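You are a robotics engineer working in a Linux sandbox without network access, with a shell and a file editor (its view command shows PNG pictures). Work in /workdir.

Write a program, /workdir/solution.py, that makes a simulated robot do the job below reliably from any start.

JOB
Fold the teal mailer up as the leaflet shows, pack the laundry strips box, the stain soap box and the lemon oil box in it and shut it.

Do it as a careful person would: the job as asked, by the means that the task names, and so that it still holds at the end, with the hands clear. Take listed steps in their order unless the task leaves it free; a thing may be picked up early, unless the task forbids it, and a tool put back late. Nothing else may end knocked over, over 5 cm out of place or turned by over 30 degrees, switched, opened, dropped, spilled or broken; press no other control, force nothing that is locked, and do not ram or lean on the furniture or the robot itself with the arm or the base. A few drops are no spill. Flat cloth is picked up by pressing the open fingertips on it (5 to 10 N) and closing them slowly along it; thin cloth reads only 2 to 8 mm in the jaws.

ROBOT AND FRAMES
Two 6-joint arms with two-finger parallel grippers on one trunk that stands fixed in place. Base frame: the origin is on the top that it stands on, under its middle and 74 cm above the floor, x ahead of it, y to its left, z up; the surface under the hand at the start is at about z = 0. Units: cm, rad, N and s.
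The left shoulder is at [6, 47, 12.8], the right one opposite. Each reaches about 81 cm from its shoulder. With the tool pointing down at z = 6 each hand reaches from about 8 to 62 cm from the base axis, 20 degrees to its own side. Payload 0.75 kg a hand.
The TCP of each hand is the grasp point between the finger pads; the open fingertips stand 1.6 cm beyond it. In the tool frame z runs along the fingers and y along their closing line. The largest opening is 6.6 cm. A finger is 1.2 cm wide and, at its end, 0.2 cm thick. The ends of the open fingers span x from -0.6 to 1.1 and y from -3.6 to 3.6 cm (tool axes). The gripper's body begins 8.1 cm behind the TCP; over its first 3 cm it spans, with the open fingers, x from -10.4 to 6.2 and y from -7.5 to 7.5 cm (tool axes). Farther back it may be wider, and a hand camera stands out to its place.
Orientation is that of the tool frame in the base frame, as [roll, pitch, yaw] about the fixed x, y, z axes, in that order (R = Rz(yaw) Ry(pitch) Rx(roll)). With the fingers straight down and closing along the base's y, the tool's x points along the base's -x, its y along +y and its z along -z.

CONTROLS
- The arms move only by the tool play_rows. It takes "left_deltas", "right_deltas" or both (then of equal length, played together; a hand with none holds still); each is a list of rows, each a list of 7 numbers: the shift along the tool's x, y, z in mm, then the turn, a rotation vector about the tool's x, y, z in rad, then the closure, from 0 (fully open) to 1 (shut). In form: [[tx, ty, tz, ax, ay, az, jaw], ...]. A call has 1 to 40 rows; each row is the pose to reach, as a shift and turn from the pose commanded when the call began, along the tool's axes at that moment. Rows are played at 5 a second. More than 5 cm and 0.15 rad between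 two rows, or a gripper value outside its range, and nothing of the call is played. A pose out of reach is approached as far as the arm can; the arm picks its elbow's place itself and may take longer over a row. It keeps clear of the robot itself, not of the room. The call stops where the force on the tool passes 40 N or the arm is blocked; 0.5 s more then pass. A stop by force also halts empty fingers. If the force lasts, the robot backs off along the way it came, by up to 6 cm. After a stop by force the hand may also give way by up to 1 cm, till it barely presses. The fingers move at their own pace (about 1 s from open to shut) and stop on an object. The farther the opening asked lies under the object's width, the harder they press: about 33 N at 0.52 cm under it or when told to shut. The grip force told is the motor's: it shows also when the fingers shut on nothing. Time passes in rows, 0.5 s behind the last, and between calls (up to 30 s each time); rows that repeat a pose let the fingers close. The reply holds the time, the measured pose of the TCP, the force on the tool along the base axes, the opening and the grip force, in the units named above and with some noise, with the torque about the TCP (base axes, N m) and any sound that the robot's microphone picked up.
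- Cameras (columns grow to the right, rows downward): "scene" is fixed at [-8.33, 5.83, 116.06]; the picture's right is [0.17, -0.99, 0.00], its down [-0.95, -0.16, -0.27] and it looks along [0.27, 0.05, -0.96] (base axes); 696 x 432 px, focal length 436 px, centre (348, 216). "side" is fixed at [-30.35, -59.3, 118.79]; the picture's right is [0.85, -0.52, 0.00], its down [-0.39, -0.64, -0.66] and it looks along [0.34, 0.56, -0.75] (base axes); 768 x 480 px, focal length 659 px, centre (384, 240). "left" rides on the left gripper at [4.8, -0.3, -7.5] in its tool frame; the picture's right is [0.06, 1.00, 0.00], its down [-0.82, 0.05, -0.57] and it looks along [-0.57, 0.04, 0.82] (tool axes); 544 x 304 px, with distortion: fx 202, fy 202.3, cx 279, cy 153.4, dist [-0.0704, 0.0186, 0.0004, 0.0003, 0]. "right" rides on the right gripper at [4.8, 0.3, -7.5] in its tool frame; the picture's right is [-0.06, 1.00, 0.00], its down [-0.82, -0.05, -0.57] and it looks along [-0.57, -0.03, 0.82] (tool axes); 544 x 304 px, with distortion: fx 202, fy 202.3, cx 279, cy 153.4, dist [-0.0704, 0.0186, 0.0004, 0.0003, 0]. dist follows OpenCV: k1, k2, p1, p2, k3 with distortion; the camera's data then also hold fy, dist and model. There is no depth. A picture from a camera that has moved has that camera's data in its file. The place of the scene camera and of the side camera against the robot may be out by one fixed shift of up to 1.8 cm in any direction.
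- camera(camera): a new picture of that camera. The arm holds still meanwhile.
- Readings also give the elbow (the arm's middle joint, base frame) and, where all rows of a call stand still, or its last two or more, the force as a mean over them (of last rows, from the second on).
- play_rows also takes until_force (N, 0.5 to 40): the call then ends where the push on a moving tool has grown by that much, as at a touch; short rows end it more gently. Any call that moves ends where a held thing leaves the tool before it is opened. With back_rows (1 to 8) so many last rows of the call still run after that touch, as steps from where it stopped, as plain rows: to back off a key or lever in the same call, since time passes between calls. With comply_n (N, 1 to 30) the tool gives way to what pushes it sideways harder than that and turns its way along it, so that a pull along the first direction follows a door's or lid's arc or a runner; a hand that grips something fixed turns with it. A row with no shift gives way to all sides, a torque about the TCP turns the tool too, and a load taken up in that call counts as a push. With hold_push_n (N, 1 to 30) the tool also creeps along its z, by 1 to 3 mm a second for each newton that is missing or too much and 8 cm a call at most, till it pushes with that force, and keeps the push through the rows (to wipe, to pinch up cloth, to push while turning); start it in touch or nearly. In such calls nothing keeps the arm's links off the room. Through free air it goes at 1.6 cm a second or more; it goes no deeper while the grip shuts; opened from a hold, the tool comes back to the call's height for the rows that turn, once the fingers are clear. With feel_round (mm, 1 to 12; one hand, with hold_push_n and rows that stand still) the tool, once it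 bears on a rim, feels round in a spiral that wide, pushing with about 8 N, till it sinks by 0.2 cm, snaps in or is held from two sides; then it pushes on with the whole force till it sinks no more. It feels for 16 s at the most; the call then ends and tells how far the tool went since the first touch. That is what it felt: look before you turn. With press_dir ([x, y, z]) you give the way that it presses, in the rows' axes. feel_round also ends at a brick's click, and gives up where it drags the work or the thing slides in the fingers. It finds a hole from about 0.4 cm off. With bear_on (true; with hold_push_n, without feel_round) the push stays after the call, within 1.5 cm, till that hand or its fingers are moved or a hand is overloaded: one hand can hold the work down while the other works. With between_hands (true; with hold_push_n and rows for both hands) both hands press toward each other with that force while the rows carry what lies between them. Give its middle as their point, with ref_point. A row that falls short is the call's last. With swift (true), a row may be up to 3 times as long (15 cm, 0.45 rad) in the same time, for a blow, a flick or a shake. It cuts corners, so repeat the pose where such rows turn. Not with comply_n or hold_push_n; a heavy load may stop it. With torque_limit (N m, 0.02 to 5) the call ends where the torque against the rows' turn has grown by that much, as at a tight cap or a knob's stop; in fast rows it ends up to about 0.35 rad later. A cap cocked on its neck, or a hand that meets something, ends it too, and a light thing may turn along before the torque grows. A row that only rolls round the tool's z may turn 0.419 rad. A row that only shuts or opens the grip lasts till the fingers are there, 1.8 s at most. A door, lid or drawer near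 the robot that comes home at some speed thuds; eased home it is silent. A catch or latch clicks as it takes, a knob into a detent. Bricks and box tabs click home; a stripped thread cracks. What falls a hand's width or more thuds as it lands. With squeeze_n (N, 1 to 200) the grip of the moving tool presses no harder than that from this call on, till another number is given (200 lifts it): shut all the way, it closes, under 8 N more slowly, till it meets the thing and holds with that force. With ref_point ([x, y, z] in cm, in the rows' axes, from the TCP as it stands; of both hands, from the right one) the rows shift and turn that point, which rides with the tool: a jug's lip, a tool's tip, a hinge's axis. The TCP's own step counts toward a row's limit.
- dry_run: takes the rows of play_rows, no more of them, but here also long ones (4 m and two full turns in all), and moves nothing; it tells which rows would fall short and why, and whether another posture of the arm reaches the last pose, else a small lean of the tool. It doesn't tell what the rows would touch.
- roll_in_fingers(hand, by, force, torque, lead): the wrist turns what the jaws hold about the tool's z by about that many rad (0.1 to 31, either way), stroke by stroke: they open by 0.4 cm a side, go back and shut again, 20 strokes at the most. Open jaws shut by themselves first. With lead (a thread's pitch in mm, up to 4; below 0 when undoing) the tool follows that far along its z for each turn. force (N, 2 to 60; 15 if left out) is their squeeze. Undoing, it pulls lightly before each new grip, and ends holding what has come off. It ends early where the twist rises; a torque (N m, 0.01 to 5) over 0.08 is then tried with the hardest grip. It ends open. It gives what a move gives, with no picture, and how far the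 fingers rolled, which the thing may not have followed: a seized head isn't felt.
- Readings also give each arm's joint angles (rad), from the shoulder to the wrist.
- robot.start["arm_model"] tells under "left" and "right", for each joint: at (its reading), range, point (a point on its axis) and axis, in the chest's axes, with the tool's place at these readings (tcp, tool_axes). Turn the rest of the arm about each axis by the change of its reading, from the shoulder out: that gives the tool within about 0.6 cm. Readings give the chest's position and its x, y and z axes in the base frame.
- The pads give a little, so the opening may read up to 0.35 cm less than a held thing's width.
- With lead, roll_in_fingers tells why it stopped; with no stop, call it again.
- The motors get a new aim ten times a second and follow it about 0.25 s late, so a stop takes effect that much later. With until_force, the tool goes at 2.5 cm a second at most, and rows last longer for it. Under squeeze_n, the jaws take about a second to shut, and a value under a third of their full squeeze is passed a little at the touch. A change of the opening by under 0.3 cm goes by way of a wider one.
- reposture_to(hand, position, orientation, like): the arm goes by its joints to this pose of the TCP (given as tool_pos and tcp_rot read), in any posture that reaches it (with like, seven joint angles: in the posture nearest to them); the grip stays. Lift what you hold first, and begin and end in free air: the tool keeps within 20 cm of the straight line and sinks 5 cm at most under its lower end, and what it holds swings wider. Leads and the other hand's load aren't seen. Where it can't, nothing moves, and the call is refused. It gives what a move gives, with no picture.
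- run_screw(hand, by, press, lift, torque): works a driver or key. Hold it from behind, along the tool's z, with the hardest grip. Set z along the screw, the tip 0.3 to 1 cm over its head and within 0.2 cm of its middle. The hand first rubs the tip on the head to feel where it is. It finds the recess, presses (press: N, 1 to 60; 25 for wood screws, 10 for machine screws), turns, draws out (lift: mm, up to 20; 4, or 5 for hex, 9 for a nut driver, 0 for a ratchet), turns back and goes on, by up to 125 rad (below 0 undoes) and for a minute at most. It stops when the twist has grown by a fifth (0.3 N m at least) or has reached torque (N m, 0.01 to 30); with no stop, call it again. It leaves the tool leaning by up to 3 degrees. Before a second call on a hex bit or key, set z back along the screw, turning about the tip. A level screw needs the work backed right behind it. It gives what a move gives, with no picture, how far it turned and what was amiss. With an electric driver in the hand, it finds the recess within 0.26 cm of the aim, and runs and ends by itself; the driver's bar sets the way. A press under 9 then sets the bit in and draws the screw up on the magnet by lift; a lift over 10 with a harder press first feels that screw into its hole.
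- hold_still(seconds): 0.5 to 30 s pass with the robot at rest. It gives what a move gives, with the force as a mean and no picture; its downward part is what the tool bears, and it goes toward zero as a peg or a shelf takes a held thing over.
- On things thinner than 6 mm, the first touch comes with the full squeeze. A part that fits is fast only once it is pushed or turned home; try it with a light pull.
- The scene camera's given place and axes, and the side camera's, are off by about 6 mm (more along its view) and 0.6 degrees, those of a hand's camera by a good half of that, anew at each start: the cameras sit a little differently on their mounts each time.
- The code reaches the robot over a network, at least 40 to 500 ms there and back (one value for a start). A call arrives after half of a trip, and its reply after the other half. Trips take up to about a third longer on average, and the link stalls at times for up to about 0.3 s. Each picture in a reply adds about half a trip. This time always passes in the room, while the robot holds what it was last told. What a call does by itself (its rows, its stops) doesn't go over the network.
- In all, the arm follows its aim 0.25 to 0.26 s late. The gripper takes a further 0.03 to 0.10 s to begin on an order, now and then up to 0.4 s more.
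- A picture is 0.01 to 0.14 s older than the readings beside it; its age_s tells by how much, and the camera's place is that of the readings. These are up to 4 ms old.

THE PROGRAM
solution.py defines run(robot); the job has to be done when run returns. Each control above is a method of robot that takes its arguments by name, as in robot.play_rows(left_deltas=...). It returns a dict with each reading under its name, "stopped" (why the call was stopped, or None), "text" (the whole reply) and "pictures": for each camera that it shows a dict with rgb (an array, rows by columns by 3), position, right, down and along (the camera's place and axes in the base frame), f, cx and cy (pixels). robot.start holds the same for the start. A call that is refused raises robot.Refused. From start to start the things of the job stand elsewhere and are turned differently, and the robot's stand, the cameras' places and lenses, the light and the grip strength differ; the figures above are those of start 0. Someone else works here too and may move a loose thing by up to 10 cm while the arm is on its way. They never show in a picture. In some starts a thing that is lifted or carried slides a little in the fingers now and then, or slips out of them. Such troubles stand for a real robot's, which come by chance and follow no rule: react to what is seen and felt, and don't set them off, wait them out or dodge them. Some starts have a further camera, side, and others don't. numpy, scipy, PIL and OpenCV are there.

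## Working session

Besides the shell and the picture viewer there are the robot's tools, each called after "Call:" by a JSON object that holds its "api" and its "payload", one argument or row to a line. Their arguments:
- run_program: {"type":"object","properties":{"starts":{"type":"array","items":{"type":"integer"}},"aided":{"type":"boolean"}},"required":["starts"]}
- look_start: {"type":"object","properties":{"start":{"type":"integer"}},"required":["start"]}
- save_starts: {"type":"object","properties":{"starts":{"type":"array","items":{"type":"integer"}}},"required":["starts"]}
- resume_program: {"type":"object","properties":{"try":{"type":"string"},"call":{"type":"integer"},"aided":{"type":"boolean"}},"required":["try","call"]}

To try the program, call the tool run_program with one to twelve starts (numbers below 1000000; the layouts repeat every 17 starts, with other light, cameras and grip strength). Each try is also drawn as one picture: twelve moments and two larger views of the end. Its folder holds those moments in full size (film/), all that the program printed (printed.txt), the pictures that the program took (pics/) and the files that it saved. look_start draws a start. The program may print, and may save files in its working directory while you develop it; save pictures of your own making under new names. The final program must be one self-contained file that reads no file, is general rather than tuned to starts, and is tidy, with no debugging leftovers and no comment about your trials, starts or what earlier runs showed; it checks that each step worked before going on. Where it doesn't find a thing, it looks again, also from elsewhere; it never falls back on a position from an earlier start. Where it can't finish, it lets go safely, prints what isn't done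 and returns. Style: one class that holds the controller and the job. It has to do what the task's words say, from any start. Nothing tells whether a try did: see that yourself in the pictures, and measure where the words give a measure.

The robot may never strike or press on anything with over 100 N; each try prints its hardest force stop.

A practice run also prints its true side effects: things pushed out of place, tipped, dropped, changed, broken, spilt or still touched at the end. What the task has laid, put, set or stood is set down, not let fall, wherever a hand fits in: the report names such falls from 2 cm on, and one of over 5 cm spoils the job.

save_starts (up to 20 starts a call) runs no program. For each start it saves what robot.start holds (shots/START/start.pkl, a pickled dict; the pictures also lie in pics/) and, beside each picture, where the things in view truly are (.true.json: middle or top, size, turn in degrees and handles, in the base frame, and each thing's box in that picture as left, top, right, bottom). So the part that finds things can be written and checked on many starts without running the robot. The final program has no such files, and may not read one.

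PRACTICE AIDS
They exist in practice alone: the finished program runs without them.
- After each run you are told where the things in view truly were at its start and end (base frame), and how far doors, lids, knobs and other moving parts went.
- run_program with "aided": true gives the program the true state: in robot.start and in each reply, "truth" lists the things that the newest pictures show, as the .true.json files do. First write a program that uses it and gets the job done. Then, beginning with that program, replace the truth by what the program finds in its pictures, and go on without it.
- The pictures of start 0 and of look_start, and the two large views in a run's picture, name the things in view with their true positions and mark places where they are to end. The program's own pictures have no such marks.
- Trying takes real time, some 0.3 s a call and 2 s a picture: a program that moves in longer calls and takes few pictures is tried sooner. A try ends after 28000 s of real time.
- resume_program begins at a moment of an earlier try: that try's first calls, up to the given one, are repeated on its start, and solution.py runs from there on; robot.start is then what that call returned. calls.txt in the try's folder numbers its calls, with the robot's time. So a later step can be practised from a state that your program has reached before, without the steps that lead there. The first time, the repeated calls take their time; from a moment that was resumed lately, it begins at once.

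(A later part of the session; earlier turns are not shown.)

```bash
cd /workdir; cat src/a_base.py src/b_arms.py
```

```text
"""Folds the teal mailer as its leaflet shows, packs the three boxes in it and shuts it.

Lengths are in cm and angles in degrees. The mailer's own frame starts at the middle of its base,
with u to its right, v toward the lid and z up; its place on the table is (x, y, yaw). A pose is
(point between the fingertips, tool rotation, jaw opening), and a path is a list of poses.
"""
import re
from collections import namedtuple
from functools import partial
from itertools import product

import cv2
import numpy as np
from scipy import ndimage
from scipy.spatial import cKDTree
from scipy.spatial.distance import cdist
from scipy.spatial.transform import Rotation

U, V, UP = np.eye(3)


# ---------------------------------------------------------------------------------------- geometry

def vec(*values):
    return np.array(values, float)


def sin(angle):
    return np.sin(np.radians(angle))


def cos(angle):
    return np.cos(np.radians(angle))


def atan2(y, x):
    return np.degrees(np.arctan2(y, x))


def wrap(angle):
    return (angle + 180) % 360 - 180


def length(vectors):
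    return np.linalg.norm(vectors, axis=-1)


def unit(vectors):
    return vectors / (length(vectors)[..., None] + 1e-12)


def dot(first, second):
    return (first * second).sum(-1)


def apply(rotation, vectors):
    return (rotation @ vectors[..., None])[..., 0]


def turn(axis, angle):
    """Rotation matrices about a unit axis, for one angle or an array of them."""
    skew, angle = np.cross(np.eye(3), axis), np.asarray(angle, float)[..., None, None]
    return np.eye(3) + sin(angle) * skew + (1 - cos(angle)) * (skew @ skew)


def slope(azimuth, elevation):
    """Unit vector toward the given azimuth and elevation."""
    return vec(cos(azimuth) * cos(elevation), sin(azimuth) * cos(elevation), sin(elevation))


def tool(fingers, x):
    """Tool rotation with z along `fingers` and the camera's side as near to `x` as can be."""
    z = unit(fingers)
    x = unit(x - z * (x @ z))
    return np.column_stack([x, np.cross(z, x), z])


def moved(pose, by=(0, 0, 0), back=0, opening=None):
    """The pose shifted, drawn back along the fingers, or with another opening."""
    return pose[0] + by - pose[1][:, 2] * back, pose[1], pose[2] if opening is None else opening


def swung(pose, pivot, axis, angle):
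    rotation = turn(axis, angle)
    return pivot + rotation @ (pose[0] - pivot), rotation @ pose[1], pose[2]


def dense(path, step=2.0, step_turn=5.0):
    """Points, rotations and openings along a path, at most the given steps apart."""
    rows = [path[0]]
    for (p0, r0, w0), (p1, r1, w1) in zip(path, path[1:]):
        change = Rotation.from_matrix(r0.T @ r1).as_rotvec(degrees=True)
        count = max(1, int(np.ceil(max(length(p1 - p0) / step, length(change) / step_turn) - 1e-6)))
        rows += [(p0 + (p1 - p0) * t, r0 @ turn(unit(change), length(change) * t), w0 + (w1 - w0) * t)
                 for t in np.arange(1, count + 1) / count]
    return tuple(np.array(column, float) for column in zip(*rows))


def placed(points, place):
    """Points (n, 3) of the mailer's frame in the base frame, for one place or an array of them."""
    return points @ np.swapaxes(turn(UP, place[..., 2]), -1, -2) + (place * (1, 1, 0))[..., None, :]


# ---------------------------------------------------------------------------------------- the arms

HANDS = ('left', 'right')
OTHER = {'left': 'right', 'right': 'left'}
SHOULDER = {'left': vec(6, 47, 12.8), 'right': vec(6, -47, 12.8)}
JOINT_SIGN = {'left': vec(-1, 1, 1, -1, 1, -1), 'right': np.ones(6)}
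UPPER_ARM, FOREARM, WRIST_TO_TIP, TCP_TO_TIP, ELBOW_OFFSET = 30.585, 30.0, 21.6, 1.6, 11.23
JOINT_LOW = vec(-172, -100, 30, -171, -102, -171)
JOINT_HIGH = vec(172, 67, 158, 171, 123, 171)
WIDE = 6.6
CAMERA_AT = vec(4.8, 0, -9.1)
SIGHT = vec(-sin(20), 0, cos(20))

# How far a joint stays behind its command, in degrees: by friction, and per N m of weight or push.
FRICTION = vec(.14, .11, .13, .2, .29, .17)
FRICTION_PER_WEIGHT = vec(0, .10, .11, .2, 0, .3)
SAG_PER_WEIGHT = vec(0, .15, .14, .57, .48, .72)
GIVE_PER_PUSH = vec(.19, .19, .19, .57, .57, .72)

# Spheres (x, y, z from the fingertips, radius) round one finger and round the rest of the hand.
FINGER = vec((0, .1, -.4, .5), (0, .5, -1.8, .8), (0, .7, -3.3, 1.1), (0, 1, -5, 1.4), (0, 1.2, -7, 1.7))
BODY = vec((-9, 0, -13.4, 3), (-5, 0, -14.1, 1.8), (5.4, 0, -9.8, 1.2), (-1, 0, -13.1, 3.3),
           (-1, 0, -17.6, 3.3), (0, 0, -21.6, 3.6),
           *((x, y, -10.2, 1.4) for x in (-.8, 1.8) for y in (-6.6, -4.6, -2.6, 2.6, 4.6, 6.6)))
HAND_RADII = np.r_[np.repeat(FINGER[:, 3], 2), BODY[:, 3]]
ARM_RADII = np.r_[HAND_RADII, np.full(5, 3.8)]

# Spread of the errors that are measured anew at each start: for each arm its joint offsets and its
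# camera's shift and turn, then the shift and turn of the scene camera.
ERROR_SPREAD = np.r_[np.tile((1.5, 1, 1, 2, 2.5, 2, .3, .3, .6, .4, .4, .4), 2), 1.2, 1.2, 1.5, .7, .7, .7]
ERRORS_OF = {'left': slice(0, 12), 'right': slice(12, 24), 'scene': slice(24, 30)}


def forward(hand, joints):
    """Fingertip point, tool rotation, and a point on and the direction of each joint's axis."""
    q = np.moveaxis(joints, -1, 0)
    plane = turn(UP, q[0])
    fore = plane @ turn(V, q[1] + q[2])
    roll = fore @ turn(UP, q[3])
    rotation = roll @ turn(V, q[4]) @ turn(UP, q[5])
    elbow = SHOULDER[hand] + UPPER_ARM * (plane @ turn(V, q[1] + ELBOW_OFFSET))[..., 2]
    wrist = elbow + FOREARM * fore[..., 2]
    shoulder = np.broadcast_to(SHOULDER[hand], elbow.shape)
    pivots = np.stack([shoulder, shoulder, elbow, wrist, wrist, wrist], -2)
    axes = np.stack([plane[..., 2], plane[..., 1], plane[..., 1], fore[..., 2], roll[..., 1],
                     rotation[..., 2]], -2)
    return wrist + WRIST_TO_TIP * rotation[..., 2], rotation, pivots, axes


def inverse(hand, points, rotations):
    """Joint angles (2, ..., n, 6) along paths of n poses for both wrist postures, and their slack.

    The slack is the distance in degrees from the nearest joint limit or awkward posture.
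    """
    wrist = points - WRIST_TO_TIP * rotations[..., 2] - SHOULDER[hand]
    radius = length(wrist[..., :2])
    stretch = (dot(wrist, wrist) - UPPER_ARM ** 2 - FOREARM ** 2) / (2 * UPPER_ARM * FOREARM)
    bend = np.degrees(np.arccos(np.clip(stretch, -1, 1)))
    lean = atan2(radius, wrist[..., 2]) - atan2(FOREARM * sin(bend), UPPER_ARM + FOREARM * cos(bend))
    heading = atan2(wrist[..., 1], wrist[..., 0])
    rest = turn(V, -lean - bend) @ turn(UP, -heading) @ rotations
    pitch = np.degrees(np.arccos(np.clip(rest[..., 2, 2], -1, 1)))
    joints = np.stack([heading, lean - ELBOW_OFFSET, bend + ELBOW_OFFSET,
                       atan2(rest[..., 1, 2], rest[..., 0, 2]), pitch,
                       atan2(rest[..., 2, 1], -rest[..., 2, 0])], -1)
    flipped = wrap(joints * (1, 1, 1, 1, -1, 1) + (0, 0, 0, 180, 0, 180))
    joints = np.unwrap(np.stack([joints, flipped]), period=360, axis=-2)
    slack = np.minimum(joints - JOINT_LOW, JOINT_HIGH - joints).min(-1)
    awkward = np.minimum(np.minimum(pitch - 14, 2 * (radius - 17)), 200 * (1 - stretch))
    return joints, np.minimum(slack, awkward)


def hand_spheres(points, rotations, openings):
    """Centres of the spheres of HAND_RADII, from the fingertips back."""
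    mirror = np.tile(vec((1, 1, 1), (1, -1, 1)), (len(FINGER), 1))
    half = np.asarray(openings, float)[..., None, None] / 2
    fingers = (np.repeat(FINGER[:, :3], 2, axis=0) + half * V) * mirror
    back = np.swapaxes(rotations, -1, -2)
    return points[..., None, :] + np.concatenate([fingers @ back, BODY[:, :3] @ back], -2)


def arm_spheres(hand, joints, opening):
    """Centres of the spheres of ARM_RADII: the hand's, then the forearm's."""
    tip, rotation, pivots, _ = forward(hand, joints)
    elbow, wrist = pivots[..., 2:3, :], pivots[..., 3:4, :]
    forearm = wrist + (elbow - wrist) * np.linspace(.2, 1, 5)[:, None]
    return np.concatenate([hand_spheres(tip, rotation, opening), forearm], -2)


def gap_between(first, second, radii):
    """Least gap between two stacks of sphere centres that have the same radii."""
    gaps = cdist(first.reshape(-1, 3), second.reshape(-1, 3)).reshape(-1, len(radii), second.size // 3)
    return (gaps - radii[:, None] - np.resize(radii, second.size // 3)).min()


# -------------------------------------------------------------------------------------- the mailer

MID = 0.15                       # half the card's thickness
HALF_U, HALF_V = 10.33, 6.4      # half the base
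WALL, WALL_TOP, INNER_WALL, FRONT_WALL = 7.09, 0.67, 6.7, 6.9
LID_HINGE, TUCK_HINGE, WING_HINGE, EAR_HINGE = 13.5, 25.97, 9.2, 10.0
SIDES = (1, -1)                  # right, left
FINISHED = {'outer': 90., 'top': 82.5, 'inner': 97., 'front ear': 90., 'back ear': 90.}    # a latched side


def blank_panels():
    """Each panel of the flat blank: its parent, a point on its hinge, the hinge's axis, its outline."""
    def both(half):
        return half + [(-u, v) for u, v in half[::-1]]

    def mirrored(outline, across, along=1):
        return [(across * u, along * v) for u, v in outline][::across * along]

    ear = [(10, 6.75), (15.4, 6.75), (15.75, 7.1), (15.75, 11.7), (13.45, 12.95), (10, 13.2)]
    wing = [(9.2, 13.9), (10.6, 14.35), (11.45, 14.8), (12.7, 15.8), (13.8, 17.1), (14.7, 18.4),
            (15.2, 19.2), (15.2, 23.2), (9.2, 25.3)]
    panels = {
        'base': (None, (0, 0), U, both([(10.33, -6.4), (10.33, 6.4)])),
        'front': ('base', (0, -HALF_V), -U,
                  both([(.01, -12.3), (.7, -12.6), (1, -13.3), (10, -13.3), (10, -6.4)])),
        'back': ('base', (0, HALF_V), U, both([(10, 6.4), (10, 13.5)])),
        'lid': ('back', (0, LID_HINGE), U, both([(9.2, 13.5), (9.2, 25.97)])),
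        'tuck': ('lid', (0, TUCK_HINGE), U,
                 both([(8.65, 25.97), (8.65, 30.4), (8.4, 31.4), (7.7, 32.1), (6.65, 32.4)])),
    }
    for side in SIDES:
        for name, parent, hinge, outline in (
                ('outer', 'base', 10.33, [(10.33, -6.45), (17.42, -6.45), (17.42, 6.45), (10.33, 6.45)]),
                ('top', ('outer', side), 17.42, [(17.42, -6.1), (18.09, -6.1), (18.09, 6.1), (17.42, 6.1)]),
                ('inner', ('top', side), 18.09, [(18.09, -6.05), (24.8, -5.75), (24.8, 5.75), (18.09, 6.05)]),
                ('front ear', 'front', EAR_HINGE, mirrored(ear, 1, -1)),
                ('back ear', 'back', EAR_HINGE, ear),
                ('wing', 'lid', WING_HINGE, wing)):
            panels[name, side] = (parent, (side * hinge, 0), -side * V, mirrored(outline, side))
    return {name: (parent, vec(*pivot, MID), axis, np.c_[outline, np.full(len(outline), MID)])
            for name, (parent, pivot, axis, outline) in panels.items()}


PANELS = blank_panels()
NAMES = list(PANELS)
HINGES = NAMES[1:]
PANEL_MAP = np.full((700, 700), -1, np.int32)
for _number, _panel in enumerate(PANELS.values()):
    cv2.fillPoly(PANEL_MAP, [np.int32((_panel[3][:, :2] + 35) * 160 - 8)], _number, shift=4)


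def panel_at(points):
    """Number of the panel that covers each point of the flat blank, or -1."""
    cells = np.clip((points[..., :2] + 35) * 10, 0, 699).astype(int)
    return PANEL_MAP[cells[..., 1], cells[..., 0]]


def blank_samples():
    """Points along all edges with their outward normals and panels, and points all over the faces."""
    edges = []
    for number, (_, _, _, outline) in enumerate(PANELS.values()):
        for start, end in zip(outline, np.roll(outline, -1, axis=0)):
            count = max(1, int(length(end - start) / .8))
            normal = np.cross(unit(end - start), UP)
            edges += [(start + (end - start) * (k + .5) / count, normal, number) for k in range(count)]
    faces = vec(*product(np.arange(-24.5, 25, 1.4), np.arange(-12.7, 33, 1.4), [MID]))
    return *(np.array(column) for column in zip(*edges)), faces[panel_at(faces) >= 0]


EDGE, EDGE_NORMAL, EDGE_PANEL, FACE = blank_samples()
EDGE_IS_CUT = panel_at(EDGE + .17 * EDGE_NORMAL) < 0
FACE_PANEL = panel_at(FACE)
CARD, CARD_PANEL = np.r_[EDGE, FACE], np.r_[EDGE_PANEL, FACE_PANEL]


def panel_frames(angles):
    """Rotation and shift of each panel from the flat blank to the mailer with these hinge angles."""
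    frames = {'base': (np.eye(3), np.zeros(3))}
    for name in HINGES:
        parent, pivot, axis, _ = PANELS[name]
        (rotation, shift), fold = frames[parent], turn(axis, angles[name])
        frames[name] = rotation @ fold, shift + rotation @ (pivot - fold @ pivot)
    return tuple(np.array(column) for column in zip(*frames.values()))


def folded(frames, points, panels):
    return apply(frames[0][panels], points) + frames[1][panels]


def card_distance(frames, eye, points):
    """How far from the eye the ray to each point first meets the card; infinite where it doesn't."""
    rotations, shifts = frames
    eyes = apply(np.swapaxes(rotations, 1, 2), eye - shifts)[:, None]
    rays = unit(points - eye) @ rotations
    distance = (MID - eyes[..., 2]) / (rays[..., 2] + 1e-9)
    met = panel_at(eyes + rays * distance[..., None]) == np.arange(len(NAMES))[:, None]
    return np.where(met & (distance > 0), distance, np.inf).min(0)


# A wall is worked in the upright plane across its hinge, in (inward, up) coordinates.

def along(angle):
    """Direction of a wall that is raised by this angle."""
    return vec(-cos(angle), sin(angle))


def outside(angle):
    """Normal of the outer face of a wall that is raised by this angle."""
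    return vec(-sin(angle), -cos(angle))


def on_wall(angle, radius, offset=0.):
    return vec(0, MID) + radius * along(angle) + offset * outside(angle)


def on_inner_wall(outer, top, rolled, radius):
    """Point on the inner side wall, which is `rolled` against the outer one by way of the wall top."""
    return on_wall(outer, WALL) + WALL_TOP * along(outer + top) + radius * along(outer + rolled)


def section(origin, inward, flip):
    """Maker of poses in the plane across a hinge; `flip` tells which way the camera faces."""
    axis = np.cross(UP, inward)

    def pose(point, elevation, opening=0., finger=0, slant=0):
        """`point` lies between the fingers, or at the tip of the outer (1) or inner (-1) one."""
        point = point - finger * outside(elevation) * opening / 2
        rotation = turn(axis, elevation - 90) @ tool(axis * sin(slant) - UP * cos(slant), flip * axis)
        return origin + inward * point[0] + UP * point[1], rotation, opening
    return pose


# ------------------------------------------------------------------------ the boxes and the room

# Size of each box, where its middle goes across the mailer, and how it leans as it is set down.
BOXES = {'laundry strips': (vec(10, 5.4, 1.6), 5.2, 14),
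         'stain soap': (vec(7.8, 4.8, 1.7), -5.5, -14),
         'lemon oil': (vec(8.2, 3.6, 1.7), -0.3, 0)}
BOX_V = 0.5
BOARD_TOP = 0.9

CELL, ROOM_CORNER, ROOM_CELLS = 1.25, vec(-65, -80, 0), (116, 129, 44)
MAST_LEAN = vec(.36, 0)                                 # the scene camera's mast slants backward
FEET = vec((0, 0, 5.5), (6, 47, 10), (6, -47, 10))      # x, y and radius of what the robot stands on

# One way for a hand to do its part of a step, in the mailer's frame.
Way = namedtuple('Way', 'hand stages poses spheres margin dislike')


class MailerJob:
    """Controller and job.

    A step that is interrupted or doesn't take is let go of, looked at and tried again
    (InterruptedError); one that can't be done ends the job (RuntimeError).
    """

    def __init__(self, robot):
        self.robot, self.reading = robot, robot.start
        self.snags = InterruptedError, robot.Refused
        self.random = np.random.default_rng(0)
        self.errors = np.zeros(len(ERROR_SPREAD))
        self.certainty = np.diag(ERROR_SPREAD ** -2.)
        self.aim = {hand: self.joints(hand) for hand in HANDS}
        self.opening = {hand: self.width(hand) for hand in HANDS}
        self.last_way = {hand: np.zeros(6) for hand in HANDS}
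        self.sent = {}               # TCP pose last commanded
        self.watching = {}           # place of the mailer that a parked hand looks at
        self.engaged = []            # hands that are at or in the work
        self.clicked = False
        self.place = np.zeros(3)
        self.angle = dict.fromkeys(HINGES, 0.)
        self.latched = []            # sides whose wall is finished
        self.boxes = {}              # name: x, y, yaw, height of the top
        self.packed = {}             # name: u, v, yaw in the mailer
        self.survey_views = []
        self.scene_eye = None
        self.room = None             # distance from everything else on the table
        self.stations = None         # places of the mailer to choose from
        self.ahead = 1               # whether the table lies ahead of the robot or behind it
        self.hand_at = None          # the hand on each side of the mailer

    # ------------------------------------------------------------------------------- moving an arm

    def call(self, control, **arguments):
        self.reading = getattr(self.robot, control)(**arguments)
        self.clicked |= 'click' in str(self.reading.get('heard'))
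        short = any('out of reach' in key for key in self.reading)
        return self.reading.get('stopped') or ('a pose was out of reach' if short else None)

    def width(self, hand):
        return self.reading[hand + '_grip_width']

    def offsets(self, hand):
        return self.errors[ERRORS_OF[hand]][:6]

    def joints(self, hand):
        """The arm's true joint angles."""
        read = np.degrees(np.delete(self.reading[hand + '_joint angles'], 2))
        return read * JOINT_SIGN[hand] + self.offsets(hand)

    def pose(self, hand):
        """The pose that the hand was last sent to."""
        return *forward(hand, self.aim[hand])[:2], self.opening[hand]

    def command(self, hand, joints, push=0):
        """TCP poses to send so that the soft arm truly passes these joint angles, pushing down."""
        tip, rotation, pivots, axes = forward(hand, joints)

        def torque(point, force):
            return dot(axes, np.cross(point[:, None] - pivots, -UP)) * force / 100

        weight = (torque(pivots[:, 1:3].mean(1), 7.8) * (1, 1, 0, 0, 0, 0)
                  + torque(pivots[:, 2:4].mean(1), 6.9) * (1, 1, 1, 0, 0, 0)
                  + torque(tip + rotation @ vec(-.8, 0, -13.6), 8.8))
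        ways = []
        for row in joints:
            self.last_way[hand] = np.clip(self.last_way[hand] + (row - self.aim[hand]) / .17, -1, 1)
            self.aim[hand] = row
            ways.append(self.last_way[hand])
        tip, rotation, _, _ = forward(hand, (
            joints - self.offsets(hand) - SAG_PER_WEIGHT * weight + GIVE_PER_PUSH * torque(tip, push)
            + ways * (FRICTION + FRICTION_PER_WEIGHT * abs(weight))))
        return tip - TCP_TO_TIP * rotation[..., 2], rotation

    def reposture(self, hand, joints, splits=2):
        """Moves straight in joint space, in halves where the robot won't do it at once."""
        start = self.aim[hand]
        (point,), (rotation,) = self.command(hand, joints[None])
        try:
            stopped = self.call('reposture_to', hand=hand, position=point.tolist(),
                                orientation=Rotation.from_matrix(rotation).as_euler('xyz').tolist(),
                                like=np.insert(np.radians(joints * JOINT_SIGN[hand]), 2, 0).tolist())
        except self.robot.Refused:
            self.aim[hand] = start
            if not splits:
                raise
            half = (start + joints) / 2
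            half[4] = np.copysign(max(abs(half[4]), 18), half[4])
            self.reposture(hand, half, splits - 1)
            self.reposture(hand, joints, splits - 1)
            return
        self.sent[hand] = point, rotation
        if stopped:
            self.aim[hand] = self.joints(hand)
            raise InterruptedError(stopped)

    def follow(self, hand, path, push=0, step=1.5, fragile=False):
        """Runs a path of the base frame, pressing down with `push` newtons where it touches.

        Card that slips from the fingers is no reason to stop, unless the load is `fragile`.
        """
        self.watching.pop(hand, None)
        points, rotations, openings = (part[1:] for part in dense([self.pose(hand)] + path, step, 4.5))
        joints = min(inverse(hand, points, rotations)[0], key=lambda way: length(way[0] - self.aim[hand]))
        commands = zip(*self.command(hand, joints, push), np.c_[openings, np.arange(len(joints))])
        commands = dense([(*self.sent[hand], vec(self.opening[hand], 0)), *commands], 4.5, 8)
        for first in range(1, len(commands[0]), 40):
            (origin, axes), (shifts, turns, jaws) = self.sent[hand], (part[first:first + 40] for part in commands)
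            deltas = np.c_[(shifts - origin) @ axes * 10, Rotation.from_matrix(axes.T @ turns).as_rotvec(),
                           np.clip(1 - jaws[:, 0] / WIDE, 0, 1)]
            stopped = self.call('play_rows', **{hand + '_deltas': deltas.tolist()})
            self.sent[hand], self.opening[hand] = (shifts[-1], turns[-1]), jaws[-1, 0]
            if stopped:
                row = re.search(r'row (\d+)', stopped)
                self.opening[hand], reached = jaws[min(int(row.group(1)), len(jaws)) - 1 if row else -1]
                if fragile or 'left the tool' not in stopped or OTHER[hand] + ' hand' in stopped:
                    raise InterruptedError(stopped)
                self.reposture(hand, self.joints(hand))
                self.follow(hand, list(zip(points, rotations, openings))[int(reached):], push, step)
                return

    def work(self, hand, path, **manner):
        """Runs a path of the mailer's frame."""
        self.follow(hand, self.on_table(path), **manner)

    def on_table(self, path, place=None):
        place = self.place if place is None else place
        return [(placed(point[None], place)[0], turn(UP, place[2]) @ rotation, opening)
                for point, rotation, opening in path]

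    def unplaced(self, points):
        """Points of the base frame in the mailer's frame."""
        return (points - self.place * (1, 1, 0)) @ turn(UP, self.place[2])

    def jaws(self, hand, opening, squeeze=200):
        row = [0.] * 6 + [float(np.clip(1 - opening / WIDE, 0, 1))]
        stopped = self.call('play_rows', **{hand + '_deltas': [row, row]}, squeeze_n=squeeze)
        self.opening[hand] = min(opening, WIDE)
        if stopped and 'left the tool' not in stopped:
            raise InterruptedError(stopped)
        if stopped:
            self.reposture(hand, self.aim[hand])

    def withdraw(self, hand, distance=8):
        """Stops pressing, lets go of whatever is in the jaws and draws the fingers out."""
        if self.width(hand) > self.opening[hand] + .1:
            self.follow(hand, [self.pose(hand)])
            self.jaws(hand, self.width(hand) + 3)
        pose = moved(self.pose(hand), .5 * UP)
        self.follow(hand, [pose, moved(pose, back=distance)], step=2.5)
        self.engaged.remove(hand)

    def let_go(self):
        """After a mishap: takes the hands out from wherever they have got to."""
        for hand in self.engaged[::-1]:
            for _ in range(3):
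                try:
                    self.reposture(hand, self.joints(hand))
                    self.withdraw(hand)
                    break
                except self.snags as snag:
                    print(f'The {hand} hand met something on its way out: {snag}')
        self.engaged = []
        self.watching = {}

    # ------------------------------------------------------------------------- keeping out of harm

    def card(self, angles=None, without=()):
        """Points all over the mailer in its own frame, optionally with other hinge angles."""
        points = folded(panel_frames({**self.angle, **(angles or {})}), CARD, CARD_PANEL)
        return points[~np.isin(CARD_PANEL, [NAMES.index(name) for name in without])]

    def room_at(self, points):
        cells = np.clip(np.rint((points - ROOM_CORNER) / CELL).astype(int), 0, np.subtract(ROOM_CELLS, 1))
        return self.room[cells[..., 0], cells[..., 1], cells[..., 2]]

    def clearance(self, hand, opening, coming=()):
        """Function that tells how far the arm at given joint angles stays from all it could hit.

        `coming` holds the other arm's spheres at poses that it is about to take.
        """
        card = cKDTree(placed(self.card(), self.place))
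        other = np.concatenate([arm_spheres(OTHER[hand], self.aim[OTHER[hand]], self.opening[OTHER[hand]]),
                                *coming[::len(coming) // 14 + 1]])

        def gap(joints):
            centres = arm_spheres(hand, joints, opening)
            apart = (cdist(centres.reshape(-1, 3), other) - np.resize(ARM_RADII, len(other))).min(-1)
            apart = apart.reshape(centres.shape[:-1]) - 1
            room = self.room_at(centres)
            room[..., -3:] = np.inf                      # the elbow is always over the arm's own foot
            nearest = np.minimum.reduce([card.query(centres)[0] - .3, apart, room, centres[..., 2] - 1])
            return (nearest - ARM_RADII).min(-1)
        return gap

    def free_way(self, hand, goal, opening, margin, straight):
        """Postures by which the arm gets to the goal through free air, and by how much it lacks the margin."""
        start, gap = self.aim[hand], self.clearance(hand, opening)

        def safety(way):
            joints = np.concatenate([np.linspace(a, b, int(abs(b - a).max() / 5) + 8)
                                     for a, b in zip(way, way[1:])])
            gaps, travel = gap(joints), np.r_[0, np.cumsum(length(np.diff(forward(hand, joints)[0], axis=0)))]
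            from_ends = np.minimum(gaps[0] + .25 * travel, gaps[-1] + .25 * (travel[-1] - travel)) - .4
            return (gaps - np.minimum(from_ends, margin)).min()

        def detour(point, spread):
            via = point + spread * (self.random.normal(0, (12, 10, 12, 12, 12, 20)) - (0, 14, 0, 0, 0, 0))
            via[4] = np.copysign(max(abs(via[4]), 18), via[4])
            return np.clip(via, JOINT_LOW + 5, JOINT_HIGH - 5)

        best = safety([start, goal]) if straight else -np.inf, [start, goal]
        for spread in np.linspace(.4, 2, 150):
            if best[0] >= 0:
                break
            shares = ([.5], [.15], [.85], [0, 1], [.1, .5, .9])[self.random.integers(5)]
            way = [start, *(detour(start + (goal - start) * share, spread) for share in shares), goal]
            if inverse(hand, *forward(hand, np.array(way[1:-1]))[:2])[1].max(0).min() > -5:
                best = max(best, (safety(way), way), key=lambda option: option[0])
        return best[1][1:], -best[0]

    def transit(self, hand, goal, opening=None, margin=2.5):
        """Takes the arm to the given joint angles, by another way if the robot refuses one."""
        opening = self.opening[hand] if opening is None else opening
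        self.watching.pop(hand, None)
        for refusals in range(4):
            widest = max(opening, self.opening[hand], self.width(hand))
            try:
                for joints in self.free_way(hand, goal, widest, margin, not refusals)[0]:
                    self.reposture(hand, joints)
                break
            except self.robot.Refused:
                if refusals == 3:
                    raise
        if abs(opening - self.opening[hand]) > .05:
            self.jaws(hand, opening)

    def posture(self, hand, path):
        """Joint angles along a path of the base frame, in the better wrist posture, and their slack."""
        joints, slack = inverse(hand, *dense(path)[:2])
        slack = slack.min(-1)
        better = np.argmax(np.minimum(slack, 15) - .005 * length(joints[:, 0] - self.aim[hand]))
        return joints[better], slack[better]

    def approach(self, hand, path):
        """Brings the hand to the first pose of a path, in a posture from which it can run it all."""
        self.transit(hand, self.posture(hand, path)[0][0], path[0][2])
```

```bash
cd /workdir; cat src/c_eyes.py
```

```text
    # ------------------------------------------------------------------------------------ pictures

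    def shoot(self, camera):
        """A new picture, with the layers that the searches read."""
        picture = self.robot.camera(camera=camera)['pictures'][camera]
        red, green, blue = cv2.split(cv2.GaussianBlur(picture['rgb'].astype(np.float32), (0, 0), .6))
        cyan = (green + blue) / 2 - red
        teal = (cyan - 1.5 * np.maximum(blue - green - 6, 0)) / (green + 12)
        hue = np.log(np.dstack([red + 4, blue + 4]) / (green[..., None] + 4))
        warm = (abs(hue - (.06, -.22)).max(-1) < .13) & (green > 50)
        light = np.median(green[warm]) if warm.any() else 140
        not_robot = (green > .6 * light) | ((teal < -.08) & (green > 35))
        view = {'camera': camera, 'picture': picture, 'teal': teal, 'cyan': cyan, 'hue': hue, 'warm': warm,
                'light': green / light, 'open': not_robot.astype(np.float32),
                'evidence': np.where(teal > .22, .6, -1. * not_robot),
                'read': self.joints(camera) - self.offsets(camera) if camera in HANDS else None}
        view['stand'] = self.camera_stand(view, self.errors)
        return view

    @staticmethod
    def camera_stand(view, errors):
        """True position and axes of a view's camera, given the robot's errors."""
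        picture, camera = view['picture'], view['camera']
        eye, axes = vec(*picture['position']), np.column_stack([picture[k] for k in ('right', 'down', 'along')])
        error = errors[ERRORS_OF[camera]]
        twist = turn(unit(error[-3:]), length(error[-3:]))
        if camera == 'scene':
            return eye + error[:3], twist @ axes
        (read_tip, tip), (read, rotation), _, _ = forward(camera, view['read'] + np.outer((0, 1), error[:6]))
        return tip + rotation @ ((eye - read_tip) @ read + error[6:9]), rotation @ twist @ read.T @ axes

    @staticmethod
    def pixels(view, points, stand=None):
        """Column and row at which points of the base frame show; far off the picture if they don't."""
        picture, (eye, axes) = view['picture'], stand or view['stand']
        x, y, depth = np.moveaxis((points - eye) @ axes, -1, 0)
        x, y = x / np.maximum(depth, .1), y / np.maximum(depth, .1)
        k1, k2, p1, p2, _ = picture.get('dist', np.zeros(5))
        square = np.minimum(x * x + y * y, 4)
        scale = 1 + k1 * square + k2 * square ** 2
        column = picture['f'] * (x * scale + 2 * p1 * x * y + p2 * (square + 2 * x * x))
        row = picture.get('fy', picture['f']) * (y * scale + 2 * p2 * x * y + p1 * (square + 2 * y * y))
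        pixels = np.stack([column + picture['cx'] - .5, row + picture['cy'] - .5], -1)
        return np.where(((depth > 1) & (square < 4))[..., None], pixels, -999.)

    @staticmethod
    def sample(layer, pixels, order=1):
        """Values of a picture's layer; 0 off the picture."""
        return ndimage.map_coordinates(layer, [pixels[..., 1], pixels[..., 0]], order=order, output=float)

    # ------------------------------------------------------------------ finding the mailer in them

    def locate(self, views, span, span_yaw, unsure=()):
        """Coarse search round the present place; tells which share of the model then lies on teal."""
        loose = []
        for name in HINGES:
            if name in unsure or PANELS[name][0] in loose:
                loose.append(name)
        points = self.random.permutation(self.card(without=loose))

        def evidence(places, count):
            return np.concatenate([self.sample(view['evidence'], self.pixels(view, placed(points[:count], places)), 0)
                                   for view in views], -1)

        shifts = np.arange(-span, span + 1, 2)
        places = self.place + vec(*product(shifts, shifts, np.arange(-span_yaw, span_yaw + 1, 6)))
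        for count, keep, step in ((80, 150, 1), (200, 12, .5), (400, 3, .25), (400, 1, 0)):
            scores = np.concatenate([evidence(part, count).mean(-1)
                                     for part in np.array_split(places, len(places) // 4000 + 1)])
            scores -= .02 * np.tanh(length((places - self.place) * (1, 1, .3)) / 3)
            best = places[np.argsort(-scores)[:keep]]
            places = (best[:, None] + step * vec(*product((-1, 0, 1), (-1, 0, 1), (-3, 0, 3)))).reshape(-1, 3)
        self.place = best[0]
        seen = evidence(self.place, 400)
        return (seen > 0).sum() / max((seen != 0).sum(), 120)

    def expected_edges(self, view, frames):
        """Edges of the model that this view should show.

        They are steps from teal to the background, or lines: brown cut edges with teal behind them.
        Gives their points on the flat blank, panels, which are lines, pixels and outward directions.
        """
        eye = self.unplaced(view['stand'][0])
        points, rotations = folded(frames, EDGE, EDGE_PANEL), frames[0][EDGE_PANEL]
        outward, sight = apply(rotations, EDGE_NORMAL), unit(points - eye)
        facing, tangent = dot(sight, rotations[..., 2]), np.cross(outward, rotations[..., 2])
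        across = unit(np.cross(tangent, sight))
        across *= np.where(dot(across, outward) < 0, -1, 1)[:, None]
        probes = np.r_[points - .5 * outward, points + .55 * across, points + across]
        inner, *beyond = card_distance(frames, eye, probes).reshape(3, -1)
        visible = inner > length(points - .5 * outward - eye) - .2
        step = visible & np.isinf(beyond).all(0) & (abs(facing) > .2)
        line = (visible & EDGE_IS_CUT & (dot(sight, outward) < -.4) & np.isfinite(beyond).all(0)
                & (np.min(beyond, 0) > length(points - eye) + 1))
        chosen = step | line
        flat = (EDGE - np.outer(step * np.sign(facing) * MID, UP))[chosen]
        points = folded(frames, flat, EDGE_PANEL[chosen])
        pixel, onward, aside = self.pixels(view, placed(
            points + .05 * np.stack([0 * points, tangent[chosen], across[chosen]]), self.place))
        normal = unit((onward - pixel)[:, ::-1] * (1, -1))
        normal *= np.sign(dot(normal, aside - pixel))[:, None]
        return flat, EDGE_PANEL[chosen], line[chosen], pixel, normal

    def support(self, views, angles):
        """How well the views bear out the edges of a mailer with these hinge angles."""
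        frames, total = panel_frames({**self.angle, **angles}), 0
        for view in views:
            _, _, line, pixel, normal = self.expected_edges(view, frames)
            profile = pixel + vec(-2.5, -1, 0, 1, 2.5)[:, None, None] * normal
            teal, clear = self.sample(view['teal'], profile), self.sample(view['open'], profile)
            dip = 2 * (np.minimum(teal[0], teal[4]) - teal[1:4].min(0))
            drop = (teal[0] - teal[4]) * clear[4]
            on_card = teal[0] > .22
            hidden = np.where(on_card, (teal[4] < .22) & (clear[4] < .5), clear[0] < .5)
            total += np.where(on_card, np.clip(np.where(line, dip, drop), 0, .35) - .08, -.3)[~hidden].sum()
        return total

    def match_edges(self, view, frames, reach):
        """The expected edges that are found within `reach` cm, with where they truly are."""
        flat, panels, line, pixel, normal = self.expected_edges(view, frames)
        scale = view['picture']['f'] / length(placed(folded(frames, flat, panels), self.place) - view['stand'][0])
        limit = np.clip(reach * scale, 2, 30)[:, None]
        offsets = np.arange(-3, 2 * limit.max(initial=2) + 3.6, .5) - np.ceil(limit.max(initial=2))
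        profile = pixel[:, None] + offsets[:, None] * normal[:, None]
        teal, cyan, clear = (np.lib.stride_tricks.sliding_window_view(self.sample(view[layer], profile), 13, 1)
                             for layer in ('teal', 'cyan', 'open'))
        middle = offsets[6:-6]
        drop = (teal[..., 5] - teal[..., 7]) * (teal[..., 12] < .12) * (clear[..., 12] > .9)
        dip = (np.minimum(teal[..., 0], teal[..., 12]) - teal[..., 6]) * (teal[..., 12] > .28)
        strength = np.where(line[:, None], dip - .03, drop) * (teal[..., 0] > .28) * (abs(middle) <= limit)
        rows, best = np.arange(len(flat)), np.argmax(strength * (1 - .4 * abs(middle) / limit), 1)
        teal, cyan = teal[rows, best], cyan[rows, best]
        share = np.clip((cyan - cyan[:, 12:]) / np.maximum(cyan[:, :1] - cyan[:, 12:], 1), 0, 1)
        depth = np.maximum(np.minimum(teal[:, :1], teal[:, 12:]) - teal, 1e-6)
        fine = np.where(line, depth @ np.linspace(-3, 3, 13) / depth.sum(1), .5 * share[:, 1:12].sum(1) - 2.75)
        found = strength[rows, best] > .04
        matches = (flat, panels, pixel + (middle[best] + fine)[:, None] * normal,
                   normal / np.hypot(.6, .1 * scale)[:, None])
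        return [part[found] for part in matches]

    def fit(self, views, reaches=(1.2, .7, .5), learn=False, loose=True):
        """Fits the model's edges to the views: its place and hinges, or its place and the robot's errors."""
        state = prior = np.r_[self.place, self.errors if learn else list(self.angle.values())]
        firmness = np.diag(np.r_[.05, .05, .005, np.full(len(state) - 3, 5. ** -2 if loose else 1e4)])
        if learn:
            firmness[3:, 3:] = self.certainty
        for hinge in product(FINISHED, self.latched):
            firmness[(3 + HINGES.index(hinge),) * 2] = 1e4

        def misfit(values):
            frames = panel_frames(self.angle if learn else dict(zip(HINGES, values[3:])))
            return np.concatenate([
                dot(self.pixels(view, placed(folded(frames, flat, panels), values[:3]),
                                self.camera_stand(view, values[3:]) if learn else None) - pixel, normal)
                for view, (flat, panels, pixel, normal) in zip(views, matches)])

        for reach in reaches:
            matches = [self.match_edges(view, panel_frames(self.angle), reach) for view in views]
            start, base = state, misfit(state)
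            slopes = np.column_stack([(misfit(state + nudge) - base) / .01 for nudge in .01 * np.eye(len(state))])
            slopes[abs(slopes).max(1) > 500] = 0
            for _ in range(8):
                residual = base + slopes @ (state - start)
                weighted = slopes.T / 6 / (1 + (residual / max(1, 1.5 * reach)) ** 2)
                information = weighted @ slopes + firmness
                state = state - np.linalg.solve(information, weighted @ residual + firmness @ (state - prior))
            self.place = state[:3]
            if learn:
                self.errors = state[3:]
                for view in views:
                    view['stand'] = self.camera_stand(view, self.errors)
            else:
                self.angle = dict(zip(HINGES, state[3:]))
        if learn:
            self.certainty = np.linalg.inv(np.linalg.inv(information)[3:, 3:])
        return len(residual), np.median(abs(residual)) if len(residual) else np.inf

    def track(self, views, unsure=()):
        """Updates the model. `unsure` holds lists of options for the hinges that may have moved."""
        names = {name for options in unsure for name in options[0]}
        before = self.place
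        if self.locate(views, 4, 12, names) < .85:
            self.place = before
            if self.locate(views, 16, 66, names) < .6:
                raise InterruptedError('the mailer is not to be seen')
        for _ in range(2 if unsure else 0):
            for options in unsure:
                self.angle.update(max(options, key=lambda angles: self.support(views, angles)))
            self.fit(views, (1.2, .7))
        self.fit(views)

    @staticmethod
    def between(hinge, low, high):
        """Options for one hinge, in steps that move its far edge by a few pixels."""
        return [{hinge: angle} for angle in np.arange(low, high, 1.5 if hinge in ('back', 'lid') else 3.5)]

    def viewpoints(self, hand, target, distances=(34, 41), elevations=(40, 50, 62), rolls=(0, -45, 45), coming=()):
        """Reachable, safe postures from which the hand's camera sees the target, and their settings."""
        settings = vec(*product(range(0, 360, 15), elevations, distances, rolls))
        toward = np.array([slope(azimuth, elevation) for azimuth, elevation, _, _ in settings])
        rotations = np.array([tool(-out, -UP) @ turn(UP, roll) @ tool(SIGHT, U).T
                              for out, roll in zip(toward, settings[:, 3])])
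        tips = target + toward * settings[:, 2:3] - rotations @ CAMERA_AT
        joints, slack = inverse(hand, tips[:, None], rotations[:, None])
        joints, slack = joints[0, :, 0], slack[0, :, 0]
        gaps = self.clearance(hand, WIDE, coming)(joints)
        worth = np.minimum(slack / 10, gaps / 4)
        good = worth >= min(1, worth.max() - .2)
        return joints[good], settings[good]

    def park(self, hand, coming=()):
        """Puts the hand where it hides little of the mailer and sees the inside of the wall that matters."""
        if (hand in self.watching and length((self.watching[hand] - self.place) * (1, 1, .2)) < 5
                and self.clearance(hand, WIDE, coming)(self.aim[hand]) > 2):
            return
        card = placed(self.card(), self.place)
        target = (card.mean(0) + self.place * (1, 1, 0)) / 2
        joints, settings = self.viewpoints(hand, target, coming=coming)
        azimuth, elevation, distance, roll = settings.T
        wall = 'back' if self.latched else 'front'
        eyes = self.unplaced(target + slope(azimuth, elevation).T * distance[:, None])
        facing = unit(eyes - PANELS[wall][1]) @ panel_frames(self.angle)[0][NAMES.index(wall), :, 2]
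        rays = arm_spheres(hand, joints, WIDE) - self.scene_eye
        shadows = self.scene_eye - rays * self.scene_eye[2] / rays[..., 2:]
        hiding = (cKDTree(card[:, :2]).query(shadows[..., :2])[0] < ARM_RADII).mean(-1)
        cost = ((wrap(azimuth - atan2(*(SHOULDER[hand] - target)[1::-1])) / 50) ** 2 + 2 * hiding
                + 10 * np.maximum(.42 - facing, 0) + abs(elevation - 50) / 20 + distance / 20 + abs(roll) / 60)
        self.transit(hand, joints[np.argmin(cost)], WIDE)
        self.watching[hand] = self.place

    def look(self, *unsure):
        """Parks the free hands and measures the mailer."""
        for hand in HANDS:
            if hand not in self.engaged:
                self.park(hand)
        self.track([self.shoot(camera) for camera in ('scene', *HANDS)], unsure)

    def look_again(self, *unsure):
        """Looks after a mishap, from other places too if the mailer doesn't show."""
        for attempt in range(4):
            try:
                if attempt:
                    hand = HANDS[attempt % 2]
                    self.transit(hand, self.random.choice(self.viewpoints(hand, self.place * (1, 1, 0), (45,))[0]))
                    self.track([self.shoot(camera) for camera in ('scene', *HANDS)], unsure)
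                return self.look(*unsure)
            except self.snags as snag:
                print(f'Looking again: {snag}')
        raise RuntimeError('the mailer is lost from sight')

    def glance(self):
        """Measures the mailer from where the hands are; it must still be about where it was."""
        before = self.place
        self.track([self.shoot(camera) for camera in ('scene', *HANDS)])
        if length((self.place - before) * (1, 1, .25)) > 2.5:
            raise InterruptedError('the mailer has moved')

    # ---------------------------------------------------------------- taking stock at the beginning

    def find_blank(self):
        """Finds the flat blank, from other postures of the arms too if they hide it."""
        for swing in (0, 25, -25):
            for hand in HANDS if swing else ():
                self.reposture(hand, self.aim[hand] + vec(swing * np.sign(SHOULDER[hand][1]), -8, 0, 0, 0, 0))
            view, guesses = self.shoot('scene'), []
            for yaw in range(-180, 180, 60):
                self.place = vec(10, 0, yaw)
                self.locate([view], 44, 30)
                guesses.append((self.fit([view], (1.5, .8), loose=False)[0], tuple(self.place)))
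            matches, self.place = max(guesses)[0], vec(*max(guesses)[1])
            if matches > 80:
                return view
        raise RuntimeError('the mailer was not found')

    def tour(self, hand, count):
        """Views of the blank from this hand, in postures as unlike as can be, and one with the hand parked."""
        target, views = placed(vec(0, 4, 0)[None], self.place)[0], []
        joints, _ = self.viewpoints(hand, target, (30, 38), (45, 60, 78), range(-180, 180, 45))
        chosen = [joints[np.argmin(length(joints - self.aim[hand]))]]
        while len(chosen) < count:
            chosen.append(joints[np.argmax(cdist(joints, chosen, w=(4, 2, 2, 1, 2, .3)).min(1))])
        for move in [*(partial(self.transit, hand, posture, WIDE, 4) for posture in sorted(chosen, key=lambda row: row[5])),
                     partial(self.park, hand)]:
            try:
                move()
                views.append(self.shoot(hand))
            except self.snags as snag:
                print(f'Leaving out a view: {snag}')
                self.reposture(hand, self.joints(hand))
        return views + [self.shoot('scene')]

    def calibrate(self, count, reaches):
        """Measures the errors of the arms and cameras on the flat blank, seen from many postures."""
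        for _ in range(3):
            views, before = [self.shoot('scene')], (self.errors, self.certainty)
            self.locate(views, 12, 30)
            place = self.place
            for hand in HANDS:
                views += self.tour(hand, count)
            self.locate(views[-1:], 12, 30)
            if length((self.place - place) * (1, 1, .3)) < 1.5:
                matches, misfit = self.fit(views, reaches, learn=True)
                if matches > 400 and misfit < .8:
                    self.note_bare_table(views)
                    return
            self.errors, self.certainty = before
        raise RuntimeError('the cameras could not be calibrated on the blank')

    def table_hue(self, view):
        """The table's colour in this view."""
        ground = vec(*product(6 + self.ahead * np.arange(0, 45, 1.5), np.arange(-40, 40, 1.5), [0]))
        pixels = self.pixels(view, ground)
        columns, rows = np.rint(pixels[self.sample(view['warm'], pixels, 0) > 0]).astype(int).T
        return np.median(view['hue'][rows, columns], axis=0) if len(rows) > 20 else vec(.06, -.21)

    def note_bare_table(self, views):
        """Keeps for each view where it shows nothing but the table and the flat blank."""
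        for view in views:
            hue = cv2.GaussianBlur(view['hue'], (0, 0), 1.2)
            bare = (length(hue - self.table_hue(view)) < .055) & (view['light'] > .4)
            blank = self.pixels(view, placed(CARD, self.place))
            blank = np.int32(blank[blank[:, 0] > -990])
            if len(blank):
                over_blank = cv2.fillConvexPoly(np.zeros(bare.shape, np.uint8), cv2.convexHull(blank), 1) > 0
                bare |= ndimage.binary_dilation((view['teal'] > .22) & over_blank, iterations=4)
            self.survey_views.append((view, ndimage.binary_erosion(bare, iterations=2)))

    def map_room(self, trusted=True):
        """Carves the free space out of the room along the lines of sight to the bare table.

        An untrusted map rests on one picture; what is black in it, as the arms are, counts as low.
        """
        cells = ROOM_CORNER + CELL * np.stack(np.indices(ROOM_CELLS), -1)
        free = np.zeros(ROOM_CELLS, bool)
        for view, bare in self.survey_views:
            view['stand'] = self.camera_stand(view, self.errors)
            pixels = self.pixels(view, cells)
            free |= self.sample(bare, pixels, 0) > 0
            if not trusted:
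                black = ndimage.binary_dilation((view['light'] < .7) & ~view['warm'], iterations=4)
                free |= (self.sample(black, pixels, 0) > 0) & (cells[..., 2] > 10)
        height = ndimage.median_filter((np.cumsum(free, 2) == 0).sum(2), 3)
        low = self.ahead * (cells[..., 0, 0] - 6) < -8                   # the floor beside the table
        for box in self.boxes.values():
            low |= length(cells[..., 0, :2] - box[:2]) < 11
        solid = np.arange(ROOM_CELLS[2]) < np.where(low, np.minimum(height, 3), height)[..., None]
        solid |= length(cells[..., :2] + MAST_LEAN * np.maximum(cells[..., 2:] - 10, 0)) < 3.5
        for x, y, radius in FEET:
            solid |= (length(cells[..., :2] - (x, y)) < radius) & (cells[..., 2] < 7)
        self.room = CELL * (ndimage.distance_transform_edt(~solid) - ndimage.distance_transform_edt(solid)
                            + solid - .5)

    # --------------------------------------------------------------------------- finding the boxes

    def box_layer(self, view, name):
        """1 where the picture has the box's colour, -1 where it hasn't."""
        red, blue = np.moveaxis(view['hue'] - self.table_hue(view), -1, 0)
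        likeness = {'laundry strips': np.minimum((blue - .33) / .06, (-red - .17) / .06),
                    'lemon oil': np.minimum((-blue - .4) / .15, (view['light'] - .45) / .1),
                    'stain soap': np.minimum.reduce([(blue - red - .1) / .04, (red + .3) / .06,
                                                     (.2 - blue) / .04, (view['light'] - .75) / .15])}
        return np.clip(likeness[name], -1, 1)

    def find_box(self, name, views, centre, span, step, floors):
        """Best match of the box's top within `span` of `centre`: (x, y, yaw, top), and its score."""
        size, layers = BOXES[name][0], [self.box_layer(view, name) for view in views]
        band, half = max(.45, 2 * step), int(8 / step)
        grid = np.stack(np.meshgrid(*[np.arange(-int(span / step) - half, int(span / step) + half + 1) * step] * 2), -1)
        stamp = np.stack(np.meshgrid(*[np.arange(-half, half + 1) * step] * 2), -1)
        best = -np.inf, None
        for floor in floors:
            points = np.dstack([grid + centre[:2], np.full(grid.shape[:2], floor + size[2])])
            seen = np.float32(np.mean([self.sample(layer, self.pixels(view, points))
                                       for view, layer in zip(views, layers)], axis=0))
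            lettering = cv2.getStructuringElement(cv2.MORPH_ELLIPSE, (int(.8 / step) * 2 + 1,) * 2)
            seen = cv2.morphologyEx(seen, cv2.MORPH_CLOSE, lettering)

            def match(yaw):
                beyond = (abs(stamp @ turn(UP, yaw)[:2, :2]) - size[:2] / 2).max(-1)
                inner = np.clip(-beyond / step, 0, 1) * (.15 + np.exp(-(beyond / band) ** 2))
                outer = np.clip(beyond / step, 0, 1) * np.exp(-(beyond / band) ** 2)
                kernel = np.float32(inner / inner.sum() - outer / outer.sum()) / 2
                _, score, _, (column, row) = cv2.minMaxLoc(cv2.matchTemplate(seen, kernel, cv2.TM_CCORR))
                return score, (*points[row + half, column + half, :2], yaw, floor + size[2])

            yaw = max(map(match, range(0, 180, 6)))[1][2]
            best = max(best, *map(match, yaw + np.arange(-4, 4.1, .5)), key=lambda option: option[0])
        return vec(*best[1]), best[0]
```

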